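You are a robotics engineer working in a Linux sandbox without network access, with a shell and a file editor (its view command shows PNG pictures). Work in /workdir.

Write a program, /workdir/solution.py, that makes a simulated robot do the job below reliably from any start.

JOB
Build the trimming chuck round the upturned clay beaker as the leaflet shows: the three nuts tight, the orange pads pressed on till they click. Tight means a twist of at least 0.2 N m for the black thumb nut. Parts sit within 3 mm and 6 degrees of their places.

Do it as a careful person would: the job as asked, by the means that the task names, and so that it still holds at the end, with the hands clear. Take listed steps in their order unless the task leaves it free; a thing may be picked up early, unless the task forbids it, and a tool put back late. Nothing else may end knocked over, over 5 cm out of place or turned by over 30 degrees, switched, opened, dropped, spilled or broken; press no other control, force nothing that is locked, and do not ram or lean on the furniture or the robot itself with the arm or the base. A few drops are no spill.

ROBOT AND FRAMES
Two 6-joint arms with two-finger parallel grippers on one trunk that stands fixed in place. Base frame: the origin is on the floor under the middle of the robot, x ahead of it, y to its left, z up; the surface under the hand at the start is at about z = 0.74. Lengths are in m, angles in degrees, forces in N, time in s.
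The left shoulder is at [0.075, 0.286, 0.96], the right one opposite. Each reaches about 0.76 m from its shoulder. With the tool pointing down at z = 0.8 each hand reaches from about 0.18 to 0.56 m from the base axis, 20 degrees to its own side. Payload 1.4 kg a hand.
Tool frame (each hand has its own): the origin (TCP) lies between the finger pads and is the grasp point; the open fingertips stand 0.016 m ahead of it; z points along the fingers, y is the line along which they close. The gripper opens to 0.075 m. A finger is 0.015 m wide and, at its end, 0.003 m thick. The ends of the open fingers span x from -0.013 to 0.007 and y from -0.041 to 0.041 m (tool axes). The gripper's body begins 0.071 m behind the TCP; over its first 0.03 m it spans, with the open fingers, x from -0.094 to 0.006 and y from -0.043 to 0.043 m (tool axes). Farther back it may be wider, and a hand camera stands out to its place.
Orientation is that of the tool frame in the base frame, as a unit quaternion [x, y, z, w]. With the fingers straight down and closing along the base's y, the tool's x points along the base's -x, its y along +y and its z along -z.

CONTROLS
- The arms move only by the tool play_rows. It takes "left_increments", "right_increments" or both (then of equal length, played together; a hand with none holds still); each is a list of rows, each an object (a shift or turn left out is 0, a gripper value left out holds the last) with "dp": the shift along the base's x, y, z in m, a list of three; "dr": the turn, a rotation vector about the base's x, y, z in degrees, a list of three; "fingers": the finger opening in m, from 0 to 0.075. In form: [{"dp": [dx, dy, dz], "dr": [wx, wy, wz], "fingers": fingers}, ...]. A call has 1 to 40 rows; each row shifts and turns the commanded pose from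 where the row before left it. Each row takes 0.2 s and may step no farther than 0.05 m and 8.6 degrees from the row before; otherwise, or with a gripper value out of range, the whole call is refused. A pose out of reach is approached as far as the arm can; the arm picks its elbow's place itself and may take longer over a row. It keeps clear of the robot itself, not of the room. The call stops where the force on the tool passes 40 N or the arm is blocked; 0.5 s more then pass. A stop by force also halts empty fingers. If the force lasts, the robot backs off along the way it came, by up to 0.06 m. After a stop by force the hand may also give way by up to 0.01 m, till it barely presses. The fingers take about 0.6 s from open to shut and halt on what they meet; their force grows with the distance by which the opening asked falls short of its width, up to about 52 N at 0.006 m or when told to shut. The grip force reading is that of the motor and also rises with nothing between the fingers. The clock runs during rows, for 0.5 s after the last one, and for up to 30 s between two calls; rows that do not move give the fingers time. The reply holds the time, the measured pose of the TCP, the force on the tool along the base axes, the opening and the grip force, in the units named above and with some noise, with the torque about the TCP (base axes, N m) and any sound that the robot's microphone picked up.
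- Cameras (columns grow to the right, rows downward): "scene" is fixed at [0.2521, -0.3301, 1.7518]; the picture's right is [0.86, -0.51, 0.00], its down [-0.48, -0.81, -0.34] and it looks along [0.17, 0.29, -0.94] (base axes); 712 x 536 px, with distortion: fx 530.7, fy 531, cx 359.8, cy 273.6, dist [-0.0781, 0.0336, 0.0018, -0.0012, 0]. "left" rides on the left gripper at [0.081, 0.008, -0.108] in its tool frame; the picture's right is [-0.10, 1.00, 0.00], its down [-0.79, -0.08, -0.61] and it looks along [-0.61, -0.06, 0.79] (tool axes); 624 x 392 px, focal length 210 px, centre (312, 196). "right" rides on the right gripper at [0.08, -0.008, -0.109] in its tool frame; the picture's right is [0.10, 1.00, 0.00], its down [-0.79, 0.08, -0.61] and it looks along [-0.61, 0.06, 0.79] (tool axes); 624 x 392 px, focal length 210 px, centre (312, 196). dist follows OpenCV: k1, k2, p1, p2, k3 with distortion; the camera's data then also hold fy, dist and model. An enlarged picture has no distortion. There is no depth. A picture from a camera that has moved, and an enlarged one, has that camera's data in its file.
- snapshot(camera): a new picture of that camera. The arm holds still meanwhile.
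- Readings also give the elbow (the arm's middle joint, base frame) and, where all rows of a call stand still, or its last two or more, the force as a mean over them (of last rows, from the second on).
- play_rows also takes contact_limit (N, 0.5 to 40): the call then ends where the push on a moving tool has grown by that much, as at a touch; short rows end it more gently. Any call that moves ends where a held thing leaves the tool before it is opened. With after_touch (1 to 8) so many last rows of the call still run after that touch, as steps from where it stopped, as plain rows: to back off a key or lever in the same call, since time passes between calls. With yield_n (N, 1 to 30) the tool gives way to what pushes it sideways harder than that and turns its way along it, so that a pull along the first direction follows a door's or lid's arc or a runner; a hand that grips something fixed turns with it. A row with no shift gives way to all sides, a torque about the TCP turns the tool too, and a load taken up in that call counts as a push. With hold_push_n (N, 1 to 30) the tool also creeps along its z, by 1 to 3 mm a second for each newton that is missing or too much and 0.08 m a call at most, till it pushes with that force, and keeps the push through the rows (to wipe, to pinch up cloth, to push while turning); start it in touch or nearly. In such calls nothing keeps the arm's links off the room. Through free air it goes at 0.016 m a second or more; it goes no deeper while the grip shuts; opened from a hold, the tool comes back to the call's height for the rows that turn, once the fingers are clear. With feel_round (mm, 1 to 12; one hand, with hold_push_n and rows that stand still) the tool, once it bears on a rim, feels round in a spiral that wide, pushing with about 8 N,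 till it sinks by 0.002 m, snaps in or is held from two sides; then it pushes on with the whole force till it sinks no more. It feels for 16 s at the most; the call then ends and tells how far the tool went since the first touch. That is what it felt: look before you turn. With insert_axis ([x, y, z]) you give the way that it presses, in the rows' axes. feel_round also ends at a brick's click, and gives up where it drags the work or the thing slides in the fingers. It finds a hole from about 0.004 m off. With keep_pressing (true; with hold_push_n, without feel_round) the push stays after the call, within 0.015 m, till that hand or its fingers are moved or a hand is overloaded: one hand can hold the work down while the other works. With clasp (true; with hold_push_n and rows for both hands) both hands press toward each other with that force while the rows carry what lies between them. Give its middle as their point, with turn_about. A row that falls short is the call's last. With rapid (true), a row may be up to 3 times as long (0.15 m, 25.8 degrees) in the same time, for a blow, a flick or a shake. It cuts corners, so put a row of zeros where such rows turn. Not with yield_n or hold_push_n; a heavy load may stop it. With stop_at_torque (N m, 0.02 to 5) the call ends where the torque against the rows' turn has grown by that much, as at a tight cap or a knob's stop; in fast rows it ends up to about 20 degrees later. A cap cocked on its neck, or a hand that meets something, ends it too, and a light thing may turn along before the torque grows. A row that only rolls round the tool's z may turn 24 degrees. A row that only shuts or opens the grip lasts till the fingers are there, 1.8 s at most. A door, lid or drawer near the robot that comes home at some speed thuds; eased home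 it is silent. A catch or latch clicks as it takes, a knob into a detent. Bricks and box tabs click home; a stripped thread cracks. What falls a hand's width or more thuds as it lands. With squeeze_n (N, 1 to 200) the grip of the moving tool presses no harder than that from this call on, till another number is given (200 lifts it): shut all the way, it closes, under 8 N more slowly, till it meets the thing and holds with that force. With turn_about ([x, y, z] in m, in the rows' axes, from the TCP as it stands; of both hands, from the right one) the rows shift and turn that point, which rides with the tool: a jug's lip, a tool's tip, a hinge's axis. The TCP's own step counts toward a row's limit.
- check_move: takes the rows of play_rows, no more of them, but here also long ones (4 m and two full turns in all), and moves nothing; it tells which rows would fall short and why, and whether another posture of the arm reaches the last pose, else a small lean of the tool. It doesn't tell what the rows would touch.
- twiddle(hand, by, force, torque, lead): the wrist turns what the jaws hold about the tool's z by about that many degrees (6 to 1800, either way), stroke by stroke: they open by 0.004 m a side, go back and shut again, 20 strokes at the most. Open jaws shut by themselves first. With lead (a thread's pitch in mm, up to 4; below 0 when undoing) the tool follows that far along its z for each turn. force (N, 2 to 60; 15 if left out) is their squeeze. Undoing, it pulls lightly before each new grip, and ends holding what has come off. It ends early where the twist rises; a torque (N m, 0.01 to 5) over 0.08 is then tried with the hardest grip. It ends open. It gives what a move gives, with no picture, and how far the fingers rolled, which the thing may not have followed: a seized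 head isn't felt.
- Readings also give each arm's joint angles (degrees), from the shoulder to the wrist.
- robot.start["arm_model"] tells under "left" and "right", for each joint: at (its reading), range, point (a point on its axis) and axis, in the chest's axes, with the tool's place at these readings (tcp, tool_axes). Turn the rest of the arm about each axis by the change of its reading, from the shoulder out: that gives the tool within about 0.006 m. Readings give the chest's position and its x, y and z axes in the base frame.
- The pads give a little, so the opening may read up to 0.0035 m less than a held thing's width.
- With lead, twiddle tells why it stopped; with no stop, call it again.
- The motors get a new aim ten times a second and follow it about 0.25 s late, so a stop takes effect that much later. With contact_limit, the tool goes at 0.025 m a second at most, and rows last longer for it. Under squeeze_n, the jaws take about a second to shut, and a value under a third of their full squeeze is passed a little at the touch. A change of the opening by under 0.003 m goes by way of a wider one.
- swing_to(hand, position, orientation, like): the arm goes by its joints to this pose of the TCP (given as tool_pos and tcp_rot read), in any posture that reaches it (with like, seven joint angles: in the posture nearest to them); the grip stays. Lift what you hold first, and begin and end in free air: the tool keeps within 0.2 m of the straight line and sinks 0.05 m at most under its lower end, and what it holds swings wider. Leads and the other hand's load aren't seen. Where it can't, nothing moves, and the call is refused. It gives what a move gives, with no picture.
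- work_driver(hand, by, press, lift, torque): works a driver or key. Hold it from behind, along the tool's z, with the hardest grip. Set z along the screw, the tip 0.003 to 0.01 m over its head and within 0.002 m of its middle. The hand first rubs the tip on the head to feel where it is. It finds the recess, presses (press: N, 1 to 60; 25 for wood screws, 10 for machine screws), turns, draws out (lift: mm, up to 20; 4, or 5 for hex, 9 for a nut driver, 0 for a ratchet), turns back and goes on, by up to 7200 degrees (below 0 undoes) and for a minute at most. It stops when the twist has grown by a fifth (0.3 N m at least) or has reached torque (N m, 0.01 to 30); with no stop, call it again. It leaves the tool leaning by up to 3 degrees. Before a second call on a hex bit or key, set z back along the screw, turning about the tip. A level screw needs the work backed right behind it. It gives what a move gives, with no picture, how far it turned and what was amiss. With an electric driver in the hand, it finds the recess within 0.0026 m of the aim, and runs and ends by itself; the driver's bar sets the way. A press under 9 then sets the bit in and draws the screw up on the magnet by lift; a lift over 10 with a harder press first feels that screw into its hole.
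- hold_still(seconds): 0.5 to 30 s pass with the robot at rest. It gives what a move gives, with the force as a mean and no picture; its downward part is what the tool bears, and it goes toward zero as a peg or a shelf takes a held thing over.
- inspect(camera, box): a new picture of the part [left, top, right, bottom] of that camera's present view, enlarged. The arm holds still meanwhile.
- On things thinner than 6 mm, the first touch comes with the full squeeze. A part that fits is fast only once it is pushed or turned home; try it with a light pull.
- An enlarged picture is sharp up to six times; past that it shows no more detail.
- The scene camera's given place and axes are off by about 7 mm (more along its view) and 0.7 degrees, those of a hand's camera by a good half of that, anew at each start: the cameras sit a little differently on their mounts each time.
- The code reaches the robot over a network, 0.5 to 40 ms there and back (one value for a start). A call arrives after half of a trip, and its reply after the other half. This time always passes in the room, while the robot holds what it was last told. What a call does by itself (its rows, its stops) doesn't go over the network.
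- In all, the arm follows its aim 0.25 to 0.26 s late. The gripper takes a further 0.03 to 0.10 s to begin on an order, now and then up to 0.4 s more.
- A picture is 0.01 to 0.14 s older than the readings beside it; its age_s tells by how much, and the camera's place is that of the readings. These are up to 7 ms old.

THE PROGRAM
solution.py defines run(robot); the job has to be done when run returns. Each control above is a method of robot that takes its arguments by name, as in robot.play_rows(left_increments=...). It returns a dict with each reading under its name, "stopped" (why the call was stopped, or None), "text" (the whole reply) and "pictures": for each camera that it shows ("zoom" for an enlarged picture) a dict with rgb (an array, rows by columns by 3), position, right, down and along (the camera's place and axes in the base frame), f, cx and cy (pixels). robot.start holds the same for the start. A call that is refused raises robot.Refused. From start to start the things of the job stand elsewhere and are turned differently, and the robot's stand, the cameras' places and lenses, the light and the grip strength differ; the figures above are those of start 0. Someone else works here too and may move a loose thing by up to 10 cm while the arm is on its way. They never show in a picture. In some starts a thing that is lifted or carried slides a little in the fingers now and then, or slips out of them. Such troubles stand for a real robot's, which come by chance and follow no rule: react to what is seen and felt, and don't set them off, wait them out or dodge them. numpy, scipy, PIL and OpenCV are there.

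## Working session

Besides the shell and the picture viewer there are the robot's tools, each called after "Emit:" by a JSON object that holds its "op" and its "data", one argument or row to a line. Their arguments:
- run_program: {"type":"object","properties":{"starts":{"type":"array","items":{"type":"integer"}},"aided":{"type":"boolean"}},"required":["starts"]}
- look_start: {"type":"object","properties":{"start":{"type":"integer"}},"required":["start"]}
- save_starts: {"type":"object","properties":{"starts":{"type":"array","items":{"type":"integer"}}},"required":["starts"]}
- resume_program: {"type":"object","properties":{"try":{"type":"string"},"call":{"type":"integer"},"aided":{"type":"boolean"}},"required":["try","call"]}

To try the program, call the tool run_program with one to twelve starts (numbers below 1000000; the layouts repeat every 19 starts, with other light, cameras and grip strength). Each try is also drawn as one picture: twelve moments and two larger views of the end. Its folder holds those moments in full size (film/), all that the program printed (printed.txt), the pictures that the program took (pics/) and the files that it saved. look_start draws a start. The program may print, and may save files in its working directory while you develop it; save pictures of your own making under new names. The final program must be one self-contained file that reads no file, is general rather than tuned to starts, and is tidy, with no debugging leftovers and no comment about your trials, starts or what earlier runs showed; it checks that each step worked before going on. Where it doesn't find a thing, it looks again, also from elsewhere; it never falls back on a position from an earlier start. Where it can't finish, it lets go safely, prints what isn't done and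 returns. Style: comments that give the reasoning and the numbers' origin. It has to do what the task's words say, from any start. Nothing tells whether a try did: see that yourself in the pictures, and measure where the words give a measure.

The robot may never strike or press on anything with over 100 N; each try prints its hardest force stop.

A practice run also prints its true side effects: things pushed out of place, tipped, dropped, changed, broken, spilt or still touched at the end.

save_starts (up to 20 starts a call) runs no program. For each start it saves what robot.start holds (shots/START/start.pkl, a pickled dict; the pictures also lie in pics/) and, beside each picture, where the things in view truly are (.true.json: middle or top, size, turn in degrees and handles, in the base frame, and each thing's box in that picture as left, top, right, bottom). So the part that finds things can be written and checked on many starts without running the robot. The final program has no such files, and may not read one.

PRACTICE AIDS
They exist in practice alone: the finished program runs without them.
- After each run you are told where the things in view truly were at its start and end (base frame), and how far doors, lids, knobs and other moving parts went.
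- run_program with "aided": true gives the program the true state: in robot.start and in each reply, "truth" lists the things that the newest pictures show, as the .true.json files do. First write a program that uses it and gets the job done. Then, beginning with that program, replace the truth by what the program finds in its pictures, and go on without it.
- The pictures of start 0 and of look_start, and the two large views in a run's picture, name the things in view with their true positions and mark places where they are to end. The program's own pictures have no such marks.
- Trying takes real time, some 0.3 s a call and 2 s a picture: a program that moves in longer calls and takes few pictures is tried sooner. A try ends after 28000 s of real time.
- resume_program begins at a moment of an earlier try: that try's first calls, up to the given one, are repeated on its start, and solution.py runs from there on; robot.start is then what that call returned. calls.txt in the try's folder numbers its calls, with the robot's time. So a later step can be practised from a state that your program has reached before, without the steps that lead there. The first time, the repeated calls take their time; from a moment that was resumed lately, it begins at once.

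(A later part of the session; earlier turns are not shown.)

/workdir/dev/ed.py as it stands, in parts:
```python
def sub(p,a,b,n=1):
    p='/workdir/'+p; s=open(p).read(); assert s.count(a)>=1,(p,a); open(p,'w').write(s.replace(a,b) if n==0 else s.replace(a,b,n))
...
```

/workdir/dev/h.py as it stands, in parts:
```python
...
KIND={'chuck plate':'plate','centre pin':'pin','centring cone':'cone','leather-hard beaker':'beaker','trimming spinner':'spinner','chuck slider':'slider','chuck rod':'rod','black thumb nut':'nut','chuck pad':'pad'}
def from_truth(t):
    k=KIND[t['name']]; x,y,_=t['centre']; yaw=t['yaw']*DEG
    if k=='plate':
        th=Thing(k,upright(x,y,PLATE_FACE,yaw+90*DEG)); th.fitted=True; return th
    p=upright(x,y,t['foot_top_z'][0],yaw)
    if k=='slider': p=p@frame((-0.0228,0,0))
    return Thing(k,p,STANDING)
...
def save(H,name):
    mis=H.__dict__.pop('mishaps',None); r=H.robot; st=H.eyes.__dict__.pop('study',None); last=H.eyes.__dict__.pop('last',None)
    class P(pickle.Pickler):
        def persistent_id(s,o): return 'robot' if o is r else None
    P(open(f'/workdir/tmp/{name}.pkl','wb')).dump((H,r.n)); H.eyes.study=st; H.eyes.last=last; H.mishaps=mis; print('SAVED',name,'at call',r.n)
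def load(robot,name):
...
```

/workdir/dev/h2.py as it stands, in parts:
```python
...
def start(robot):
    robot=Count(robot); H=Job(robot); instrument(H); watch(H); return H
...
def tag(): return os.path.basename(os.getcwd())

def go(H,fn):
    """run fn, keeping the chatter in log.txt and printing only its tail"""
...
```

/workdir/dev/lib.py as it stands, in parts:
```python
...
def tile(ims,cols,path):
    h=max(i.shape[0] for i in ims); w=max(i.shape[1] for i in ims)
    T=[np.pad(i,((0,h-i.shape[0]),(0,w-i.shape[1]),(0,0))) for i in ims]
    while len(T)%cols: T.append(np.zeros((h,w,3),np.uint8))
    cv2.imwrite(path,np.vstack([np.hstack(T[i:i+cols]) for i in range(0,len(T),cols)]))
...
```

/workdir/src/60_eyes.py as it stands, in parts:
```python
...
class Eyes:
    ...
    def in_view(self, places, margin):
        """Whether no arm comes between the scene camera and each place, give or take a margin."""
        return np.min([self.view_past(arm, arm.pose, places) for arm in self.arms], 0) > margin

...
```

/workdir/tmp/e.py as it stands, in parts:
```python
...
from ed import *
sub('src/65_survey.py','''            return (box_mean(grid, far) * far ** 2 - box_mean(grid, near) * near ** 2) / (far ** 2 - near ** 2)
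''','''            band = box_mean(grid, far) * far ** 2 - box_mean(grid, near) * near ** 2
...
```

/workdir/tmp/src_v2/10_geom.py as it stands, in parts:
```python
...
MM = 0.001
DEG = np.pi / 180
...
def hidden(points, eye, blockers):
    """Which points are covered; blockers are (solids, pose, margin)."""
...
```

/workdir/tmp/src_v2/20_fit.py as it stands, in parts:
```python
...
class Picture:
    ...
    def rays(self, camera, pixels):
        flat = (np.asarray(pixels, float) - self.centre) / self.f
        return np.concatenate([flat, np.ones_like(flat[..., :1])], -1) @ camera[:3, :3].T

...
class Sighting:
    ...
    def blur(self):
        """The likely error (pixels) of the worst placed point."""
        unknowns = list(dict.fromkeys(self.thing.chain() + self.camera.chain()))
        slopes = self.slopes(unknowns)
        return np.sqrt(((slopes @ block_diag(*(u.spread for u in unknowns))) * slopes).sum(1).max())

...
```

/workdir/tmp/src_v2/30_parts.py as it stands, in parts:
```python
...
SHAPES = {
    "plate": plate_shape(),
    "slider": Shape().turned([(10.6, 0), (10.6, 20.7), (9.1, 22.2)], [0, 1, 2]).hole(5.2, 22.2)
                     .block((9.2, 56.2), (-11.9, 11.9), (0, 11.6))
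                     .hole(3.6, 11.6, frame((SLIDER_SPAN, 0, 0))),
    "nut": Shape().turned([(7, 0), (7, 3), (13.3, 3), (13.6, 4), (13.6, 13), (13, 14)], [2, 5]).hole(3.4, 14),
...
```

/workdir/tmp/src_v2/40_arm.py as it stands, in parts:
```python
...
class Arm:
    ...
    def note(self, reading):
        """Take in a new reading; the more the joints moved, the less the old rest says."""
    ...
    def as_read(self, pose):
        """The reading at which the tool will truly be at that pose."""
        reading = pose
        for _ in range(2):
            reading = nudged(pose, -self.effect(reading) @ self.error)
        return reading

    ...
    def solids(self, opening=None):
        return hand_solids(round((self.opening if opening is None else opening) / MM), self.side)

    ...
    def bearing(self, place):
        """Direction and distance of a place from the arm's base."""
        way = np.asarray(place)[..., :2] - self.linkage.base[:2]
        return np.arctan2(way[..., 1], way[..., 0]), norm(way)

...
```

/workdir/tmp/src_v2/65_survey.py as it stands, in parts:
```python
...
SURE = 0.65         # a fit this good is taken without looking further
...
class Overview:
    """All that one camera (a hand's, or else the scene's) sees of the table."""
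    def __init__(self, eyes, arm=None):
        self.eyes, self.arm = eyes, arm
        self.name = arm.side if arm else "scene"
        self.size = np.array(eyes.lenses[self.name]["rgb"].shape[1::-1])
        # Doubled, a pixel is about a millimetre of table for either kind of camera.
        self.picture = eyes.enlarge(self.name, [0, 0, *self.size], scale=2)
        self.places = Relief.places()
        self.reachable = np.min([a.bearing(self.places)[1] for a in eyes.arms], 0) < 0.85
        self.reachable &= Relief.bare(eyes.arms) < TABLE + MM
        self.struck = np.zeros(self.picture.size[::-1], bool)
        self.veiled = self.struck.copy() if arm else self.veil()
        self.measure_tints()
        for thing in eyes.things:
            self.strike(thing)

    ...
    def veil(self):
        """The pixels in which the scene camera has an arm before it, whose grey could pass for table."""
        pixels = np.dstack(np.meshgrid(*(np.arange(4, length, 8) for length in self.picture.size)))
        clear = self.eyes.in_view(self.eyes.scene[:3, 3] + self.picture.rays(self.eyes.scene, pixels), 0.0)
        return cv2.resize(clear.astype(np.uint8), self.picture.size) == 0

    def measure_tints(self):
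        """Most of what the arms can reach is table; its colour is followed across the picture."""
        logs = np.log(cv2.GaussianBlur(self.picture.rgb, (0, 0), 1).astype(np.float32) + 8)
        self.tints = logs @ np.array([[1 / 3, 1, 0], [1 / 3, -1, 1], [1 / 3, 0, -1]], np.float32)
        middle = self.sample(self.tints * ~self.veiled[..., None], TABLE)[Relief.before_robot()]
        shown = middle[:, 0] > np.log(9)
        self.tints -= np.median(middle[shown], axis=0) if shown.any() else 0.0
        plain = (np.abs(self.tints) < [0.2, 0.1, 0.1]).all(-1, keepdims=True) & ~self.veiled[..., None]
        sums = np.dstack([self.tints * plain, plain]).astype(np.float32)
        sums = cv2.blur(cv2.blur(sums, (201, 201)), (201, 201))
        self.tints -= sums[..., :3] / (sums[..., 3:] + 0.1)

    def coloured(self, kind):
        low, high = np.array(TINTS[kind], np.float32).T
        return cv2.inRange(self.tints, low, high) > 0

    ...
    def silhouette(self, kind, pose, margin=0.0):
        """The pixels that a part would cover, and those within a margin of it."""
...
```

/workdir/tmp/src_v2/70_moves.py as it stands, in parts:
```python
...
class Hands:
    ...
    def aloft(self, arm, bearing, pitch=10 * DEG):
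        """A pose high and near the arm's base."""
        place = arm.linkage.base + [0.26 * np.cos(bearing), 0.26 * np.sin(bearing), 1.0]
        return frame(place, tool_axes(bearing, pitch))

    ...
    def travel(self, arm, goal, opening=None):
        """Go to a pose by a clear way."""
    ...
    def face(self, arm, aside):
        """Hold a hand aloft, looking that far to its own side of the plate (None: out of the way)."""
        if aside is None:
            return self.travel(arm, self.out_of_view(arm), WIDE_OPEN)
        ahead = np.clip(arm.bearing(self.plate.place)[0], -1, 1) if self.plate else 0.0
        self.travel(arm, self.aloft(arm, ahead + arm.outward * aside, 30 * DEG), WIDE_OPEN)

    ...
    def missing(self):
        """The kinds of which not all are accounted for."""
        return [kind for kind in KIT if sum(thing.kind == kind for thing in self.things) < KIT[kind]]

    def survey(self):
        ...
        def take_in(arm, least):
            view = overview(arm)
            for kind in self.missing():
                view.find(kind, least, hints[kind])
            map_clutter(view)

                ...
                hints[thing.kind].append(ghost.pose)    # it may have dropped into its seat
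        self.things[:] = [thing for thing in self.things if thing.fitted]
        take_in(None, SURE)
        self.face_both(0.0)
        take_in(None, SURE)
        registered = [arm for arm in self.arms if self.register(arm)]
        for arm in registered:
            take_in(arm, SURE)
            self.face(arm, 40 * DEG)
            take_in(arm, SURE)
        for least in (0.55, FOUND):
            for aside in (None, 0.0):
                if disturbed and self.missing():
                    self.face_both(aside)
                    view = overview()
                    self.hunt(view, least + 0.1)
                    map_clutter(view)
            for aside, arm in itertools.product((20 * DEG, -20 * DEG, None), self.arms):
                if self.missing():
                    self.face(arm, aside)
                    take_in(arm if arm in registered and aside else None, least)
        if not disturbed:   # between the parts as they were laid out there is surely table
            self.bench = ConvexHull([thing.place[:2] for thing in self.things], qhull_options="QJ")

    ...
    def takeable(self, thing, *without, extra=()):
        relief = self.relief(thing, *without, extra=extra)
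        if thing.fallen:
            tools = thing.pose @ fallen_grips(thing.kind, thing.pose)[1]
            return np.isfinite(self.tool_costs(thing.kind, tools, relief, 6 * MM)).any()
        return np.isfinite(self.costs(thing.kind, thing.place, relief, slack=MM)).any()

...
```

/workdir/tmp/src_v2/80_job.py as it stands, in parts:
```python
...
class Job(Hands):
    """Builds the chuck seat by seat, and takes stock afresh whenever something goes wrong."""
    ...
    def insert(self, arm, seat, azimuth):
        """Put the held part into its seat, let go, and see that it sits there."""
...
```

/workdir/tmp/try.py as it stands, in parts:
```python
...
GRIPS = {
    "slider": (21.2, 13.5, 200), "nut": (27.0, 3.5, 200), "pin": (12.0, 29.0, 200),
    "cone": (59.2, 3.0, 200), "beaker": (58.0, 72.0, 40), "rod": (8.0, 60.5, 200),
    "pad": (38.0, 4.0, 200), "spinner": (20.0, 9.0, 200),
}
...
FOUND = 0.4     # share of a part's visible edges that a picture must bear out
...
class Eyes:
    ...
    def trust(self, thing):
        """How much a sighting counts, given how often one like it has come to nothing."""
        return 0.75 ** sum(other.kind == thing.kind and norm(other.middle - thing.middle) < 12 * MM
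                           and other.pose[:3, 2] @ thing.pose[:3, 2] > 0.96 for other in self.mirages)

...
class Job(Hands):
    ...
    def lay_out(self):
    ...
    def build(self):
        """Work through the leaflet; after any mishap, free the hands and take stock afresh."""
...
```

```bash
cd /workdir && cat > /tmp/t200.py <<'E'
import sys; sys.path.insert(0,'/workdir/dev')
from h import *
def old(path):
    class U(pickle.Unpickler):
        def persistent_load(s,i): return None
    return U(open(path,'rb')).load()[0]
H=old('/workdir/tmp/s_050_start200_410.pkl')
for t in H.things: t.shape=SHAPES[t.kind]
class R:
    def inspect(s,camera,box):
        p='/workdir/runs/050_start200/pics/045_zoom'; d=json.load(open(p+'.json')); d['rgb']=cv2.imread(p+'.png')[...,::-1]; return {'pictures':{'zoom':d}}
H.eyes.robot=R()
for a in H.arms:
    ahead=np.clip(a.bearing(H.plate.place)[0],-1,1); a.note(a.as_read(H.aloft(a,ahead,30*DEG)))
v=Overview(H.eyes)
t=v.tints
im=v.picture.rgb[...,::-1].copy()
g=lambda x,s:cv2.applyColorMap(((x/s+1)*127).clip(0,255).astype(np.uint8),cv2.COLORMAP_JET)
m=im.copy(); m[~v.coloured('table')]//=3; m[v.veiled,2]=255
tile([cv2.resize(x,None,fx=.48,fy=.48,interpolation=cv2.INTER_AREA) for x in (m,g(t[...,0],.6),g(t[...,1],.3),g(t[...,2],.3))],2,'/workdir/tmp/m.png')
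E
python /tmp/t200.py
```

```text
(no output)
```

View /workdir/tmp/m.png

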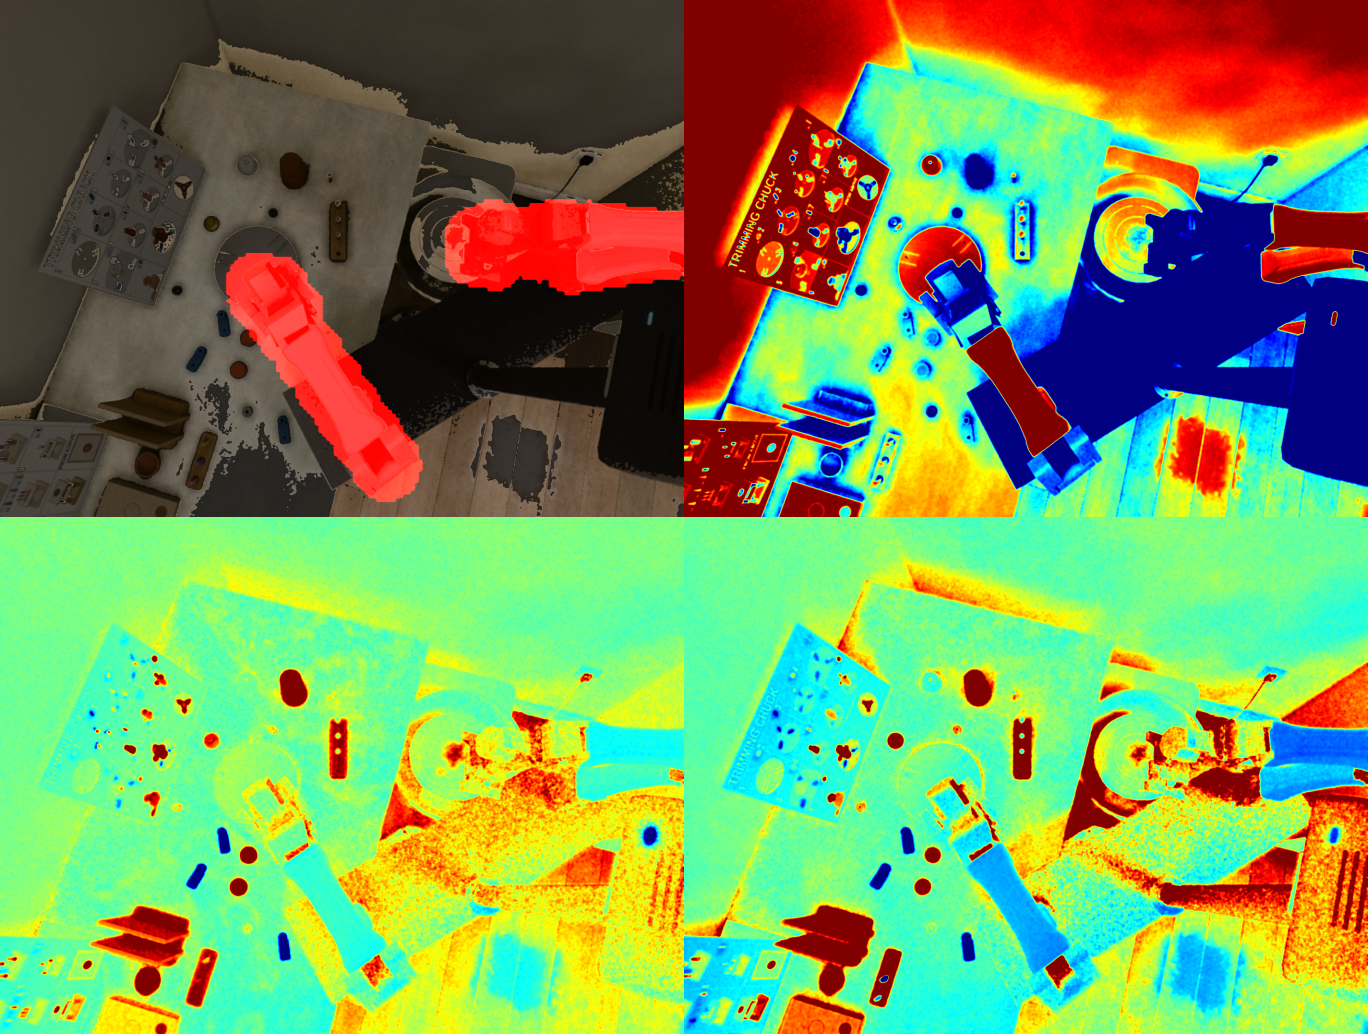

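```bash
cd /workdir && cat > dev/tb.py <<'E'
"""how bright does the true table read, over the saved starts; ROUNDS of local normalising compared"""
from h import *
def view(n):
    st=pickle.load(open(f'/workdir/shots/{n}/start.pkl','rb'))
    class R:
        Refused=KeyError; start=st
        def inspect(s,camera,box):
            d=dict(st['pictures']['scene']); K=np.array([[d['f'],0,d['cx']-.5],[0,d.get('fy',d['f']),d['cy']-.5],[0,0,1]]); K2=K.copy(); K2[1,1]=d['f']
            d['rgb']=cv2.undistort(np.ascontiguousarray(d['rgb']),K,np.array(d.get('dist',[0]*5),float),None,K2); return {'pictures':{'zoom':d}}
    H=Job(R()); T=[from_truth(t) for t in json.load(open(f'/workdir/shots/{n}/pics/000_scene.true.json'))['things'] if t['name'] in KIND]
    return H,Overview(H.eyes),T
def again(v):
    plain=(np.abs(v.tints)<[0.2,0.1,0.1]).all(-1,keepdims=True)&~v.veiled[...,None]
    sums=np.dstack([v.tints*plain,plain]).astype(np.float32); sums=cv2.blur(cv2.blur(sums,(201,201)),(201,201)); v.tints-=sums[...,:3]/(sums[...,3:]+0.1)
if __name__=='__main__':
  for n in sys.argv[1:]:
    H,v,T=view(n); out=[]
    near=np.zeros_like(v.struck); own=near.copy()
    for t in T:
        if t.kind not in('rod',): near|=v.silhouette(t.kind,t.pose,60*MM)
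        own|=v.silhouette(t.kind,t.pose,28*MM)
    m=near&~own&~v.veiled&(np.abs(v.tints[...,1:])<.12).all(-1)&(v.tints[...,0]<.42)&(v.tints[...,0]>-.8)
    cone=[t for t in T if t.kind=='cone']; c=v.silhouette('cone',cone[0].pose)&~v.veiled if cone else m&False
    for r in range(3):
        b=v.tints[...,0][m]; out.append(f'{(b>.17).mean()*100:4.1f}% lo{(b<-.27).mean()*100:4.1f}% cone {np.percentile(v.tints[...,0][c],75) if c.any() else 9:.2f} |'); again(v)
    print(n,*out,flush=True)
E
export OMP_NUM_THREADS=1; cd dev; (python tb.py $(seq 100 139) > ../tmp/a.txt 2>&1 &); python tb.py $(seq 140 178) > ../tmp/b.txt 2>&1; sleep 4; cd ..; cat tmp/a.txt tmp/b.txt | sed 's/% /%  /g' | sort -k2 -n -r | head -24; echo; cat tmp/a.txt tmp/b.txt | awk '{for(i=1;i<=NF;i++) if($i=="cone"){printf "%s ",$(i+1)}; print $1}' | sort -n | head -8
```

```text
114 17.0%  lo 2.6%  cone 0.66 |  3.7%  lo 0.7%  cone 0.66 |  0.5%  lo 0.4%  cone 0.67 |
150 12.5%  lo 8.9%  cone 0.64 |  2.7%  lo 5.4%  cone 0.64 |  2.6%  lo 3.7%  cone 0.64 |
110  7.8%  lo 5.2%  cone 0.56 |  0.8%  lo 5.0%  cone 0.56 |  0.4%  lo 3.8%  cone 0.56 |
168  5.8%  lo 6.6%  cone 0.59 |  3.3%  lo 6.1%  cone 0.57 |  2.4%  lo 5.4%  cone 0.57 |
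162  5.1%  lo 2.7%  cone 0.63 |  0.9%  lo 2.9%  cone 0.64 |  0.9%  lo 3.0%  cone 0.65 |
166  4.9%  lo 2.1%  cone 0.74 |  1.3%  lo 1.8%  cone 0.71 |  0.9%  lo 1.6%  cone 0.70 |
124  3.6%  lo 1.7%  cone 0.55 |  1.1%  lo 1.9%  cone 0.55 |  1.1%  lo 1.9%  cone 0.55 |
147  3.5%  lo 0.5%  cone 0.67 |  1.9%  lo 0.5%  cone 0.67 |  1.9%  lo 0.5%  cone 0.66 |
122  3.4%  lo 1.4%  cone 0.67 |  0.4%  lo 1.4%  cone 0.69 |  0.4%  lo 1.4%  cone 0.70 |
155  2.6%  lo11.8%  cone 0.57 |  0.0%  lo11.1%  cone 0.57 |  0.0%  lo10.4%  cone 0.57 |
135  2.2%  lo 6.6%  cone 0.59 |  2.3%  lo 6.2%  cone 0.60 |  2.3%  lo 5.6%  cone 0.61 |
145  2.1%  lo 4.0%  cone 0.60 |  2.1%  lo 3.4%  cone 0.66 |  2.2%  lo 3.2%  cone 0.67 |
112  2.0%  lo 2.8%  cone 0.55 |  2.0%  lo 2.5%  cone 0.56 |  2.0%  lo 1.9%  cone 0.56 |
107  1.9%  lo 3.6%  cone 0.59 |  2.0%  lo 2.9%  cone 0.62 |  2.0%  lo 2.6%  cone 0.62 |
131  1.7%  lo 5.0%  cone 0.64 |  1.7%  lo 2.3%  cone 0.66 |  1.7%  lo 1.6%  cone 0.66 |
173  1.5%  lo 3.7%  cone 9.00 |  1.0%  lo 3.1%  cone 9.00 |  1.0%  lo 2.6%  cone 9.00 |
169  1.5%  lo 5.1%  cone 9.00 |  1.4%  lo 2.3%  cone 9.00 |  1.4%  lo 0.9%  cone 9.00 |
158  1.4%  lo 1.0%  cone 0.56 |  1.4%  lo 0.9%  cone 0.58 |  1.4%  lo 0.8%  cone 0.59 |
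111  1.4%  lo12.0%  cone 0.49 |  1.4%  lo10.6%  cone 0.53 |  1.4%  lo10.3%  cone 0.55 |
109  1.3%  lo 0.8%  cone 0.52 |  1.3%  lo 0.5%  cone 0.54 |  1.3%  lo 0.4%  cone 0.54 |
104  1.3%  lo 0.4%  cone 0.71 |  0.5%  lo 0.5%  cone 0.71 |  0.4%  lo 0.4%  cone 0.72 |
149  1.2%  lo 9.3%  cone 0.63 |  1.3%  lo 8.2%  cone 0.65 |  1.3%  lo 7.9%  cone 0.66 |
129  1.2%  lo 2.2%  cone 0.62 |  0.4%  lo 0.7%  cone 0.62 |  0.4%  lo 0.4%  cone 0.63 |
177  1.1%  lo 2.8%  cone 0.68 |  1.2%  lo 2.4%  cone 0.70 |  1.2%  lo 2.2%  cone 0.73 |

-0.10 -0.07 -0.05 115
-0.03 -0.01 0.00 134
0.02 0.02 0.02 116
0.29 0.31 0.31 159
0.29 0.33 0.34 165
0.36 0.41 0.44 108
0.42 0.51 0.56 130
0.49 0.51 0.52 101
```

```bash
cd /workdir && python - <<'E'
import sys; sys.path.insert(0,'dev')
from ed import *
S='src/65_survey.py'
sub(S,"""        plain = (np.abs(self.tints) < [0.2, 0.1, 0.1]).all(-1, keepdims=True) & ~self.veiled[..., None]
        sums = np.dstack([self.tints * plain, plain]).astype(np.float32)
        sums = cv2.blur(cv2.blur(sums, (201, 201)), (201, 201))
        self.tints -= sums[..., :3] / (sums[..., 3:] + 0.1)
""","""        for _ in range(3):      # each round follows it further into the light and the shade
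            plain = (np.abs(self.tints) < [0.2, 0.1, 0.1]).all(-1, keepdims=True) & ~self.veiled[..., None]
            sums = np.dstack([self.tints * plain, plain]).astype(np.float32)
            sums = cv2.blur(cv2.blur(sums, (201, 201)), (201, 201))
            self.tints -= sums[..., :3] / (sums[..., 3:] + 0.1)
""")
sub(S,"self.veiled = self.struck.copy() if arm else self.veil()","self.veiled = self.veil()")
sub(S,'''        """The pixels in which the scene camera has an arm before it, whose grey could pass for table."""
        pixels = np.dstack(np.meshgrid(*(np.arange(4, length, 8) for length in self.picture.size)))
        clear = self.eyes.in_view(self.eyes.scene[:3, 3] + self.picture.rays(self.eyes.scene, pixels), 0.0)
        return cv2.resize(clear.astype(np.uint8), self.picture.size) == 0
''','''        """The pixels that show an arm or the camera's own hand, whose grey could pass for table."""
        camera = self.eyes.camera(self.arm)
        pixels = np.dstack(np.meshgrid(*(np.arange(4, length, 8) for length in self.picture.size)))
        points = camera[:3, 3] + self.picture.rays(camera, pixels)
        if self.arm:
            hand = self.arm.solids()[:9], self.arm.pose, 1 * MM
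            clear = ~hidden(points.reshape(-1, 3), camera[:3, 3], [hand]).reshape(pixels.shape[:2])
        else:
            clear = self.eyes.in_view(points, 0.0)
        return cv2.resize(clear.astype(np.uint8), self.picture.size) == 0
''')
E
grep -n "eyes.trust\|self.trust" src/*.py; grep -n "def find" -A32 src/65_survey.py; grep -n "def survey" -A62 src/70_moves.py | grep -n "DEV"
```

```text
src/65_survey.py:227:                quality *= self.eyes.trust(thing) * (0.82 if kind == "pin" else 1)
src/70_moves.py:254:            return share * self.eyes.trust(thing) + 0.2 * near + 0.2 * self.plausible(thing)
src/70_moves.py:257:            weight = self.eyes.trust(thing) * (1 if thing.spread is STANDING else 0.88)
213:    def find(self, kind, least, hints):
214-        """Add to the known things what is missing of a kind and fits at least that well.
215-
216-        Fits that fall short of that are added to the hints, for other views to try.
217-        """
218-        def same(a, b):
219-            return norm((a.middle - b.middle)[:2]) < 20 * MM
220-
221-        known = [thing for thing in self.eyes.things if thing.kind == kind]
222-        missing, fits = KIT[kind] - len(known), []
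223-        for count, (quality, pose) in enumerate(self.trials(kind, list(hints)) if missing else ()):
224-            thing = Thing(kind, pose, STANDING)
225-            if quality > FOUND and not any(same(thing, other) for other in known):
226-                # A plain bit of steel fits many things.
227-                quality *= self.eyes.trust(thing) * (0.82 if kind == "pin" else 1)
228-                fits = [fit for fit in fits if not same(thing, fit[1]) or fit[0] > quality]
229-                if not any(same(thing, fit[1]) for fit in fits):
230-                    fits.append((quality, thing))
231-            tried = count + 1 >= len(hints) + len(RACK_HOLES) * (kind == "rod")
232-            if tried and sum(quality > SURE for quality, _ in fits) >= missing:
233-                break
234-        fits.sort(key=by_score, reverse=True)
235-        self.log = [(round(q, 2), t.middle[:2].round(3), t.fallen, q > least) for q, t in fits]  # DEV
236-        for quality, thing in fits[:missing]:
237-            if quality > least:
238-                self.eyes.things.append(thing)
239-                self.strike(thing)
240-            elif all(apart(thing.pose, pose) > 8 * MM for pose in hints):
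241-                hints.append(thing.pose)
242-
243-    def novelties(self, kind):
244-        """Pixels amid patches of a kind's colour that were not there at first and are no known part."""
245-        picture, camera = self.picture, self.eyes.camera(self.arm)
```

```bash
cd /workdir && python - <<'E'
import sys; sys.path.insert(0,'dev')
from ed import *
S='src/65_survey.py'
sub(S,"""                # A plain bit of steel fits many things.
                quality *= self.eyes.trust(thing) * (0.82 if kind == "pin" else 1)
""","""                quality *= 0.82 if kind == "pin" else 1     # a plain bit of steel fits many things
                # However often it came to nothing, what is plain to see stays a last resort.
                quality = max(quality * self.eyes.trust(thing), (FOUND + 0.01) * (quality > SURE))
""")
M='src/70_moves.py'
sub(M,"""            self.face(arm, 40 * DEG)
            take_in(arm, SURE)
        for least in (0.55, FOUND):
""","""            self.face(arm, 40 * DEG)
            take_in(arm, SURE)
            for bearing in (75 * DEG, 10 * DEG):    # the table close round a shoulder lies below those views
                if self.missing() or any(arm.bearing(thing.place)[1] < 0.25 for thing in self.things):
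                    self.travel(arm, self.aloft(arm, arm.outward * bearing, -10 * DEG))
                    take_in(arm, SURE)
        for least in (0.55, FOUND):
""")
E
python dev/build.py tmp/try.py; python - <<'E'
import json,numpy as np
for n in range(19):
    T=json.load(open(f'/workdir/shots/{n}/pics/000_scene.true.json'))['things']
    d=[(round(min(np.hypot(t['centre'][0]-.06,t['centre'][1]-s*.3) for s in(1,-1)),2),t['name']) for t in T]
    print(n,[x for x in sorted(d) if x[0]<.26],end='; ')
E
cat > dev/stub_ahead.py <<'E'
import sys; sys.path.insert(0,'/workdir/dev')
from h2 import *
def run(robot):
    H=start(robot)
    def f():
        H.lay_out(); save(H,f's_{tag()}_{H.robot.n}')
        print('!! cal',[a.calibrated for a in H.arms],'missing',H.missing(),'t',H.robot.t,'untakeable',[t.kind for t in H.things if t.kind in GRIPS and not H.takeable(t)])
        H.next_seat=lambda:None; H.inspect=lambda:None; H.build()
    go(H,f)
E
cp dev/stub_ahead.py solution.py
```

```text
tmp/try.py 2735 lines
undefined []
0 [(np.float64(0.23), 'leather-hard beaker')]; 1 []; 2 [(np.float64(0.25), 'black thumb nut')]; 3 [(np.float64(0.23), 'leather-hard beaker')]; 4 [(np.float64(0.22), 'centre pin')]; 5 []; 6 [(np.float64(0.23), 'chuck rod'), (np.float64(0.23), 'chuck rod'), (np.float64(0.25), 'chuck rod')]; 7 []; 8 [(np.float64(0.25), 'trimming spinner')]; 9 []; 10 [(np.float64(0.19), 'chuck slider'), (np.float64(0.23), 'chuck pad')]; 11 [(np.float64(0.24), 'trimming spinner')]; 12 []; 13 []; 14 []; 15 [(np.float64(0.24), 'leather-hard beaker')]; 16 []; 17 [(np.float64(0.25), 'leather-hard beaker')]; 18 [(np.float64(0.24), 'centre pin')]; 
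```

Emit:
{"op": "run_program", "data": {
  "starts": [200,202,124,143,162,114,150,110],
  "aided": false
}}

```text
start 200: the program ran to its end; ended at 125 s after 110 calls; force stops 0; side effects: none; picture: runs/051_start200/film.png
truly, at the start (base frame, m): chuck plate middle [0.493, 0.352, 0.77], turned -43.0 degrees; centre pin middle [0.624, 0.051, 0.763], turned 36.0 degrees; centring cone middle [0.785, 0.238, 0.752], turned 75.0 degrees; leather-hard beaker middle [0.684, 0.136, 0.792], turned -94.0 degrees; trimming spinner middle [0.676, 0.409, 0.749], turned 126.0 degrees; chuck slider middle [0.084, 0.486, 0.751], turned 159.0 degrees; chuck rod middle [0.453, 0.119, 0.781], turned -29.0 degrees; chuck slider middle [0.353, 0.603, 0.751], turned 121.0 degrees; chuck rod middle [0.492, 0.097, 0.781], turned -29.0 degrees; chuck slider middle [0.402, 0.501, 0.751], turned 162.0 degrees; chuck rod middle [0.53, 0.075, 0.781], turned -29.0 degrees; black thumb nut middle [0.616, 0.241, 0.747], turned -163.0 degrees; chuck pad middle [0.286, 0.318, 0.749], turned -84.0 degrees; black thumb nut middle [0.168, 0.548, 0.747], turned -152.0 degrees; chuck pad middle [0.333, 0.46, 0.749], turned 63.0 degrees; black thumb nut middle [0.546, 0.574, 0.747], turned 117.0 degrees
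truly, at the end (base frame, m): chuck plate middle [0.493, 0.352, 0.77], turned -43.0 degrees; centre pin middle [0.624, 0.051, 0.763], turned 36.0 degrees; centring cone middle [0.732, 0.253, 0.752], turned 82.0 degrees; leather-hard beaker middle [0.684, 0.136, 0.792], turned -94.0 degrees; trimming spinner middle [0.676, 0.409, 0.749], turned 126.0 degrees; chuck slider middle [0.084, 0.486, 0.751], turned 159.0 degrees; chuck rod middle [0.453, 0.119, 0.781], turned -29.0 degrees; chuck slider middle [0.353, 0.603, 0.751], turned 121.0 degrees; chuck rod middle [0.492, 0.097, 0.781], turned -29.0 degrees; chuck slider middle [0.314, 0.178, 0.751], turned -98.0 degrees; chuck rod middle [0.53, 0.075, 0.781], turned -29.0 degrees; black thumb nut middle [0.616, 0.241, 0.747], turned -163.0 degrees; chuck pad middle [0.286, 0.318, 0.749], turned -84.0 degrees; black thumb nut middle [0.168, 0.548, 0.747], turned -152.0 degrees; chuck pad middle [0.333, 0.46, 0.749], turned 63.0 degrees; black thumb nut middle [0.546, 0.574, 0.747], turned 117.0 degrees
!! cal [True, True] missing [] t 45.8 untakeable ['cone']
[102] look {'slider': 0.88} ld[0. 0. 0. 0. 0. 0.] sliderd[-523.16  -44.4   -62.91  -10.68   94.06   40.4 ]
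[110] look {'slider': 0.84} ld[ 0.05  0.05 -0.79  0.22 -0.34 -0.02] sliderd[ 0.36 -0.56  0.01 -0.01  0.02 -0.  ]

start 202: the program ran to its end; ended at 40 s after 58 calls; force stops 0; side effects: none; picture: runs/051_start202/film.png
truly, at the start (base frame, m): chuck plate middle [0.593, -0.106, 0.77], turned -94.0 degrees; centre pin middle [0.756, -0.365, 0.763], turned 96.0 degrees; centring cone middle [0.643, -0.313, 0.752], turned -16.0 degrees; leather-hard beaker middle [0.417, -0.452, 0.792], turned -7.0 degrees; trimming spinner middle [0.642, -0.476, 0.749], turned 17.0 degrees; chuck slider middle [0.685, 0.236, 0.751], turned -179.0 degrees; chuck rod middle [0.384, -0.248, 0.781], turned -124.0 degrees; chuck slider middle [0.324, 0.023, 0.751], turned 74.0 degrees; chuck rod middle [0.359, -0.284, 0.781], turned -124.0 degrees; chuck slider middle [0.352, 0.183, 0.751], turned 112.0 degrees; chuck rod middle [0.335, -0.321, 0.781], turned -124.0 degrees; black thumb nut middle [0.555, -0.297, 0.747], turned -134.0 degrees; chuck pad middle [0.432, 0.054, 0.749], turned 123.0 degrees; black thumb nut middle [0.427, -0.039, 0.747], turned 103.0 degrees; chuck pad middle [0.627, 0.072, 0.749], turned -81.0 degrees; black thumb nut middle [0.368, 0.257, 0.747], turned 0.0 degrees
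truly, at the end (base frame, m): chuck plate middle [0.593, -0.106, 0.77], turned -94.0 degrees; centre pin middle [0.756, -0.365, 0.763], turned 96.0 degrees; centring cone middle [0.643, -0.313, 0.752], turned -16.0 degrees; leather-hard beaker middle [0.417, -0.452, 0.792], turned -7.0 degrees; trimming spinner middle [0.642, -0.476, 0.749], turned 17.0 degrees; chuck slider middle [0.685, 0.236, 0.751], turned -179.0 degrees; chuck rod middle [0.384, -0.248, 0.781], turned -124.0 degrees; chuck slider middle [0.324, 0.023, 0.751], turned 74.0 degrees; chuck rod middle [0.359, -0.284, 0.781], turned -124.0 degrees; chuck slider middle [0.352, 0.183, 0.751], turned 112.0 degrees; chuck rod middle [0.335, -0.321, 0.781], turned -124.0 degrees; black thumb nut middle [0.555, -0.297, 0.747], turned -134.0 degrees; chuck pad middle [0.432, 0.054, 0.749], turned 123.0 degrees; black thumb nut middle [0.427, -0.039, 0.747], turned 103.0 degrees; chuck pad middle [0.627, 0.072, 0.749], turned -81.0 degrees; black thumb nut middle [0.368, 0.257, 0.747], turned 0.0 degrees
!! cal [True, True] missing [] t 40.1 untakeable []
SAVED s_051_start202_58 at call 58
!! cal [True, True] missing [] t 40.1 untakeable []

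start 124: the program ran to its end; ended at 39 s after 76 calls; force stops 0; side effects: none; picture: runs/051_start124/film.png
truly, at the start (base frame, m): chuck plate middle [0.493, 0.352, 0.77], turned -43.0 degrees; centre pin middle [0.624, 0.051, 0.763], turned 36.0 degrees; centring cone middle [0.785, 0.238, 0.752], turned 75.0 degrees; leather-hard beaker middle [0.684, 0.136, 0.792], turned -94.0 degrees; trimming spinner middle [0.676, 0.409, 0.749], turned 126.0 degrees; chuck slider middle [0.084, 0.486, 0.751], turned 159.0 degrees; chuck rod middle [0.453, 0.119, 0.781], turned -29.0 degrees; chuck slider middle [0.353, 0.603, 0.751], turned 121.0 degrees; chuck rod middle [0.492, 0.097, 0.781], turned -29.0 degrees; chuck slider middle [0.402, 0.501, 0.751], turned 162.0 degrees; chuck rod middle [0.53, 0.075, 0.781], turned -29.0 degrees; black thumb nut middle [0.616, 0.241, 0.747], turned -163.0 degrees; chuck pad middle [0.286, 0.318, 0.749], turned -84.0 degrees; black thumb nut middle [0.168, 0.548, 0.747], turned -152.0 degrees; chuck pad middle [0.333, 0.46, 0.749], turned 63.0 degrees; black thumb nut middle [0.546, 0.574, 0.747], turned 117.0 degrees
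truly, at the end (base frame, m): chuck plate middle [0.493, 0.352, 0.77], turned -43.0 degrees; centre pin middle [0.624, 0.051, 0.763], turned 36.0 degrees; centring cone middle [0.785, 0.238, 0.752], turned 75.0 degrees; leather-hard beaker middle [0.684, 0.136, 0.792], turned -94.0 degrees; trimming spinner middle [0.676, 0.409, 0.749], turned 126.0 degrees; chuck slider middle [0.084, 0.486, 0.751], turned 159.0 degrees; chuck rod middle [0.453, 0.119, 0.781], turned -29.0 degrees; chuck slider middle [0.353, 0.603, 0.751], turned 121.0 degrees; chuck rod middle [0.492, 0.097, 0.781], turned -29.0 degrees; chuck slider middle [0.402, 0.501, 0.751], turned 162.0 degrees; chuck rod middle [0.53, 0.075, 0.781], turned -29.0 degrees; black thumb nut middle [0.616, 0.241, 0.747], turned -163.0 degrees; chuck pad middle [0.286, 0.318, 0.749], turned -84.0 degrees; black thumb nut middle [0.168, 0.548, 0.747], turned -152.0 degrees; chuck pad middle [0.333, 0.46, 0.749], turned 63.0 degrees; black thumb nut middle [0.546, 0.574, 0.747], turned 117.0 degrees
!! lost left 0.663 0.821 [-19.9 -16.6  -0.9]
!! lost right 0.748 0.83 [-30.3 -20.4  -1.4]
!! note left hand out of reach, approached as far as the arm can: row 11 (row 11: joint 4 at its end (1 is at the shoulder); short by 0.003 m and 1.0 degrees)
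    raise Trouble(f"the {self.side} arm was stopped on its way")
lib.Trouble: the left arm was stopped on its way

start 143: the program ran to its end; ended at 125 s after 125 calls; force stops 0; side effects: none; picture: runs/051_start143/film.png
truly, at the start (base frame, m): chuck plate middle [0.493, 0.352, 0.77], turned -43.0 degrees; centre pin middle [0.624, 0.051, 0.763], turned 36.0 degrees; centring cone middle [0.785, 0.238, 0.752], turned 75.0 degrees; leather-hard beaker middle [0.684, 0.136, 0.792], turned -94.0 degrees; trimming spinner middle [0.676, 0.409, 0.749], turned 126.0 degrees; chuck slider middle [0.084, 0.486, 0.751], turned 159.0 degrees; chuck rod middle [0.453, 0.119, 0.781], turned -29.0 degrees; chuck slider middle [0.353, 0.603, 0.751], turned 121.0 degrees; chuck rod middle [0.492, 0.097, 0.781], turned -29.0 degrees; chuck slider middle [0.402, 0.501, 0.751], turned 162.0 degrees; chuck rod middle [0.53, 0.075, 0.781], turned -29.0 degrees; black thumb nut middle [0.616, 0.241, 0.747], turned -163.0 degrees; chuck pad middle [0.286, 0.318, 0.749], turned -84.0 degrees; black thumb nut middle [0.168, 0.548, 0.747], turned -152.0 degrees; chuck pad middle [0.333, 0.46, 0.749], turned 63.0 degrees; black thumb nut middle [0.546, 0.574, 0.747], turned 117.0 degrees
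truly, at the end (base frame, m): chuck plate middle [0.493, 0.352, 0.77], turned -43.0 degrees; centre pin middle [0.624, 0.051, 0.763], turned 36.0 degrees; centring cone middle [0.733, 0.255, 0.752], turned 80.0 degrees; leather-hard beaker middle [0.684, 0.136, 0.792], turned -94.0 degrees; trimming spinner middle [0.676, 0.409, 0.749], turned 126.0 degrees; chuck slider middle [0.084, 0.486, 0.751], turned 159.0 degrees; chuck rod middle [0.453, 0.119, 0.781], turned -29.0 degrees; chuck slider middle [0.353, 0.603, 0.751], turned 121.0 degrees; chuck rod middle [0.492, 0.097, 0.781], turned -29.0 degrees; chuck slider middle [0.289, 0.218, 0.751], turned -95.0 degrees; chuck rod middle [0.53, 0.075, 0.781], turned -29.0 degrees; black thumb nut middle [0.616, 0.241, 0.747], turned -163.0 degrees; chuck pad middle [0.286, 0.318, 0.749], turned -84.0 degrees; black thumb nut middle [0.168, 0.548, 0.747], turned -152.0 degrees; chuck pad middle [0.333, 0.46, 0.749], turned 63.0 degrees; black thumb nut middle [0.546, 0.574, 0.747], turned 117.0 degrees
!! lost left 0.73 0.9 [-6.8  3.  -1.6]
!! cal [True, True] missing [] t 47.0 untakeable ['cone']
[116] look {'slider': 0.84} ld[0. 0. 0. 0. 0. 0.] sliderd[-545.26  -15.72  -60.9   -15.22   94.05   46.8 ]
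[125] look {'slider': 0.84} ld[ 0.12 -0.08 -0.05 -0.07 -0.4  -0.02] sliderd[ 0.74  0.19 -0.    0.    0.02  0.09]

start 162: the program ran to its end; ended at 125 s after 113 calls; force stops 0; side effects: none; picture: runs/051_start162/film.png
truly, at the start (base frame, m): chuck plate middle [0.493, 0.352, 0.77], turned -43.0 degrees; centre pin middle [0.624, 0.051, 0.763], turned 36.0 degrees; centring cone middle [0.785, 0.238, 0.752], turned 75.0 degrees; leather-hard beaker middle [0.684, 0.136, 0.792], turned -94.0 degrees; trimming spinner middle [0.676, 0.409, 0.749], turned 126.0 degrees; chuck slider middle [0.084, 0.486, 0.751], turned 159.0 degrees; chuck rod middle [0.453, 0.119, 0.781], turned -29.0 degrees; chuck slider middle [0.353, 0.603, 0.751], turned 121.0 degrees; chuck rod middle [0.492, 0.097, 0.781], turned -29.0 degrees; chuck slider middle [0.402, 0.501, 0.751], turned 162.0 degrees; chuck rod middle [0.53, 0.075, 0.781], turned -29.0 degrees; black thumb nut middle [0.616, 0.241, 0.747], turned -163.0 degrees; chuck pad middle [0.286, 0.318, 0.749], turned -84.0 degrees; black thumb nut middle [0.168, 0.548, 0.747], turned -152.0 degrees; chuck pad middle [0.333, 0.46, 0.749], turned 63.0 degrees; black thumb nut middle [0.546, 0.574, 0.747], turned 117.0 degrees
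truly, at the end (base frame, m): chuck plate middle [0.493, 0.352, 0.77], turned -43.0 degrees; centre pin middle [0.624, 0.051, 0.763], turned 36.0 degrees; centring cone middle [0.733, 0.253, 0.752], turned 81.0 degrees; leather-hard beaker middle [0.684, 0.136, 0.792], turned -94.0 degrees; trimming spinner middle [0.676, 0.409, 0.749], turned 126.0 degrees; chuck slider middle [0.084, 0.486, 0.751], turned 159.0 degrees; chuck rod middle [0.453, 0.119, 0.781], turned -29.0 degrees; chuck slider middle [0.353, 0.603, 0.751], turned 121.0 degrees; chuck rod middle [0.492, 0.097, 0.781], turned -29.0 degrees; chuck slider middle [0.315, 0.18, 0.751], turned -119.0 degrees; chuck rod middle [0.53, 0.075, 0.781], turned -29.0 degrees; black thumb nut middle [0.616, 0.241, 0.747], turned -163.0 degrees; chuck pad middle [0.286, 0.318, 0.749], turned -84.0 degrees; black thumb nut middle [0.168, 0.548, 0.747], turned -152.0 degrees; chuck pad middle [0.333, 0.46, 0.749], turned 63.0 degrees; black thumb nut middle [0.546, 0.574, 0.747], turned 117.0 degrees
!! cal [True, True] missing [] t 46.6 untakeable ['cone']
[105] look {'slider': 0.88} ld[0. 0. 0. 0. 0. 0.] sliderd[-514.81  -42.02  -65.18   -6.05   93.34   39.72]
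[113] look {'slider': 0.85} ld[ 0.12 -0.07 -1.02  0.1  -0.4  -0.02] sliderd[ 0.49 -0.18  0.02 -0.01  0.02  0.09]

start 114: the program ran to its end; ended at 49 s after 67 calls; force stops 0; side effects: none; picture: runs/051_start114/film.png
truly, at the start (base frame, m): chuck plate middle [0.513, -0.115, 0.77], turned -90.0 degrees; centre pin middle [0.598, -0.263, 0.763], turned 0.0 degrees; centring cone middle [0.519, -0.387, 0.752], turned 78.0 degrees; leather-hard beaker middle [0.29, -0.29, 0.792], turned 79.0 degrees; trimming spinner middle [0.656, -0.302, 0.749], turned 128.0 degrees; chuck slider middle [0.682, -0.15, 0.751], turned -37.0 degrees; chuck rod middle [0.421, -0.349, 0.781], turned -86.0 degrees; chuck slider middle [0.544, 0.112, 0.751], turned -133.0 degrees; chuck rod middle [0.424, -0.393, 0.781], turned -86.0 degrees; chuck slider middle [0.379, 0.211, 0.751], turned 5.0 degrees; chuck rod middle [0.427, -0.437, 0.781], turned -86.0 degrees; black thumb nut middle [0.467, 0.051, 0.747], turned 68.0 degrees; chuck pad middle [0.562, 0.186, 0.749], turned -111.0 degrees; black thumb nut middle [0.645, 0.127, 0.747], turned -64.0 degrees; chuck pad middle [0.276, -0.056, 0.749], turned -100.0 degrees; black thumb nut middle [0.367, -0.05, 0.747], turned 24.0 degrees
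truly, at the end (base frame, m): chuck plate middle [0.513, -0.115, 0.77], turned -90.0 degrees; centre pin middle [0.598, -0.263, 0.763], turned 0.0 degrees; centring cone middle [0.519, -0.387, 0.752], turned 78.0 degrees; leather-hard beaker middle [0.29, -0.29, 0.792], turned 79.0 degrees; trimming spinner middle [0.656, -0.302, 0.749], turned 128.0 degrees; chuck slider middle [0.682, -0.15, 0.751], turned -37.0 degrees; chuck rod middle [0.421, -0.349, 0.781], turned -86.0 degrees; chuck slider middle [0.544, 0.112, 0.751], turned -133.0 degrees; chuck rod middle [0.424, -0.393, 0.781], turned -86.0 degrees; chuck slider middle [0.379, 0.211, 0.751], turned 5.0 degrees; chuck rod middle [0.427, -0.437, 0.781], turned -86.0 degrees; black thumb nut middle [0.467, 0.051, 0.747], turned 68.0 degrees; chuck pad middle [0.562, 0.186, 0.749], turned -111.0 degrees; black thumb nut middle [0.645, 0.127, 0.747], turned -64.0 degrees; chuck pad middle [0.276, -0.056, 0.749], turned -100.0 degrees; black thumb nut middle [0.367, -0.05, 0.747], turned 24.0 degrees
!! cal [True, True] missing [] t 48.6 untakeable []
SAVED s_051_start114_67 at call 67
!! cal [True, True] missing [] t 48.6 untakeable []

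start 150: the program ran to its end; ended at 46 s after 71 calls; force stops 0; side effects: none; picture: runs/051_start150/film.png
truly, at the start (base frame, m): chuck plate middle [0.624, -0.154, 0.77], turned 90.0 degrees; centre pin middle [0.423, -0.143, 0.763], turned -115.0 degrees; centring cone middle [0.482, -0.49, 0.752], turned 44.0 degrees; leather-hard beaker middle [0.306, -0.252, 0.792], turned 59.0 degrees; trimming spinner middle [0.699, -0.332, 0.749], turned -21.0 degrees; chuck slider middle [0.371, 0.202, 0.751], turned 143.0 degrees; chuck rod middle [0.475, -0.263, 0.781], turned -89.0 degrees; chuck slider middle [0.691, 0.018, 0.751], turned -73.0 degrees; chuck rod middle [0.475, -0.307, 0.781], turned -89.0 degrees; chuck slider middle [0.42, 0.01, 0.751], turned -90.0 degrees; chuck rod middle [0.476, -0.351, 0.781], turned -89.0 degrees; black thumb nut middle [0.586, 0.179, 0.747], turned 152.0 degrees; chuck pad middle [0.619, 0.099, 0.749], turned 59.0 degrees; black thumb nut middle [0.271, 0.013, 0.747], turned -12.0 degrees; chuck pad middle [0.616, 0.011, 0.749], turned -150.0 degrees; black thumb nut middle [0.541, 0.075, 0.747], turned -44.0 degrees
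truly, at the end (base frame, m): chuck plate middle [0.624, -0.154, 0.77], turned 90.0 degrees; centre pin middle [0.423, -0.143, 0.763], turned -115.0 degrees; centring cone middle [0.482, -0.49, 0.752], turned 44.0 degrees; leather-hard beaker middle [0.306, -0.252, 0.792], turned 59.0 degrees; trimming spinner middle [0.699, -0.332, 0.749], turned -21.0 degrees; chuck slider middle [0.371, 0.202, 0.751], turned 143.0 degrees; chuck rod middle [0.475, -0.263, 0.781], turned -89.0 degrees; chuck slider middle [0.691, 0.018, 0.751], turned -73.0 degrees; chuck rod middle [0.475, -0.307, 0.781], turned -89.0 degrees; chuck slider middle [0.42, 0.01, 0.751], turned -90.0 degrees; chuck rod middle [0.476, -0.351, 0.781], turned -89.0 degrees; black thumb nut middle [0.586, 0.179, 0.747], turned 152.0 degrees; chuck pad middle [0.619, 0.099, 0.749], turned 59.0 degrees; black thumb nut middle [0.271, 0.013, 0.747], turned -12.0 degrees; chuck pad middle [0.616, 0.011, 0.749], turned -150.0 degrees; black thumb nut middle [0.541, 0.075, 0.747], turned -44.0 degrees
!! lost right 0.64 0.779 [-20.9 -29.3  -9.2]
!! cal [True, True] missing [] t 46.4 untakeable []
SAVED s_051_start150_71 at call 71
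!! cal [True, True] missing [] t 46.4 untakeable []

start 110: the program ran to its end; ended at 117 s after 144 calls; force stops 0; side effects: none; picture: runs/051_start110/film.png
truly, at the start (base frame, m): chuck plate middle [0.513, -0.115, 0.77], turned -90.0 degrees; centre pin middle [0.62, -0.441, 0.763], turned -91.0 degrees; centring cone middle [0.553, -0.391, 0.752], turned 126.0 degrees; leather-hard beaker middle [0.283, -0.204, 0.792], turned -113.0 degrees; trimming spinner middle [0.517, -0.301, 0.749], turned 47.0 degrees; chuck slider middle [0.538, 0.213, 0.751], turned 161.0 degrees; chuck rod middle [0.431, -0.306, 0.781], turned -89.0 degrees; chuck slider middle [0.569, 0.119, 0.751], turned 37.0 degrees; chuck rod middle [0.432, -0.35, 0.781], turned -89.0 degrees; chuck slider middle [0.324, 0.154, 0.751], turned -45.0 degrees; chuck rod middle [0.433, -0.394, 0.781], turned -89.0 degrees; black thumb nut middle [0.304, -0.022, 0.747], turned 35.0 degrees; chuck pad middle [0.319, -0.112, 0.749], turned 64.0 degrees; black thumb nut middle [0.421, 0.049, 0.747], turned -151.0 degrees; chuck pad middle [0.666, -0.016, 0.749], turned -59.0 degrees; black thumb nut middle [0.756, 0.166, 0.747], turned 17.0 degrees
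truly, at the end (base frame, m): chuck plate middle [0.513, -0.115, 0.77], turned -90.0 degrees; centre pin middle [0.62, -0.441, 0.763], turned -91.0 degrees; centring cone middle [0.553, -0.391, 0.752], turned 126.0 degrees; leather-hard beaker middle [0.283, -0.204, 0.792], turned -113.0 degrees; trimming spinner middle [0.517, -0.301, 0.749], turned 47.0 degrees; chuck slider middle [0.349, 0.241, 0.751], turned 145.0 degrees; chuck rod middle [0.431, -0.306, 0.781], turned -89.0 degrees; chuck slider middle [0.569, 0.119, 0.751], turned 37.0 degrees; chuck rod middle [0.432, -0.35, 0.781], turned -89.0 degrees; chuck slider middle [0.324, 0.154, 0.751], turned -45.0 degrees; chuck rod middle [0.433, -0.394, 0.781], turned -89.0 degrees; black thumb nut middle [0.304, -0.022, 0.747], turned 35.0 degrees; chuck pad middle [0.319, -0.112, 0.749], turned 64.0 degrees; black thumb nut middle [0.421, 0.049, 0.747], turned -151.0 degrees; chuck pad middle [0.666, -0.016, 0.749], turned -59.0 degrees; black thumb nut middle [0.73, 0.18, 0.747], turned 15.0 degrees
!! cal [True, True] missing [] t 39.8 untakeable ['nut']
[135] look {'slider': 0.92} ld[0. 0. 0. 0. 0. 0.] sliderd[-399.12   97.43  -58.62   15.73   88.82   31.13]
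[144] look {'slider': 0.89} ld[-0.1   0.03 -0.15 -0.09  0.06  0.  ] sliderd[ 0.25 -0.33  0.    0.   -0.   -0.39]
```

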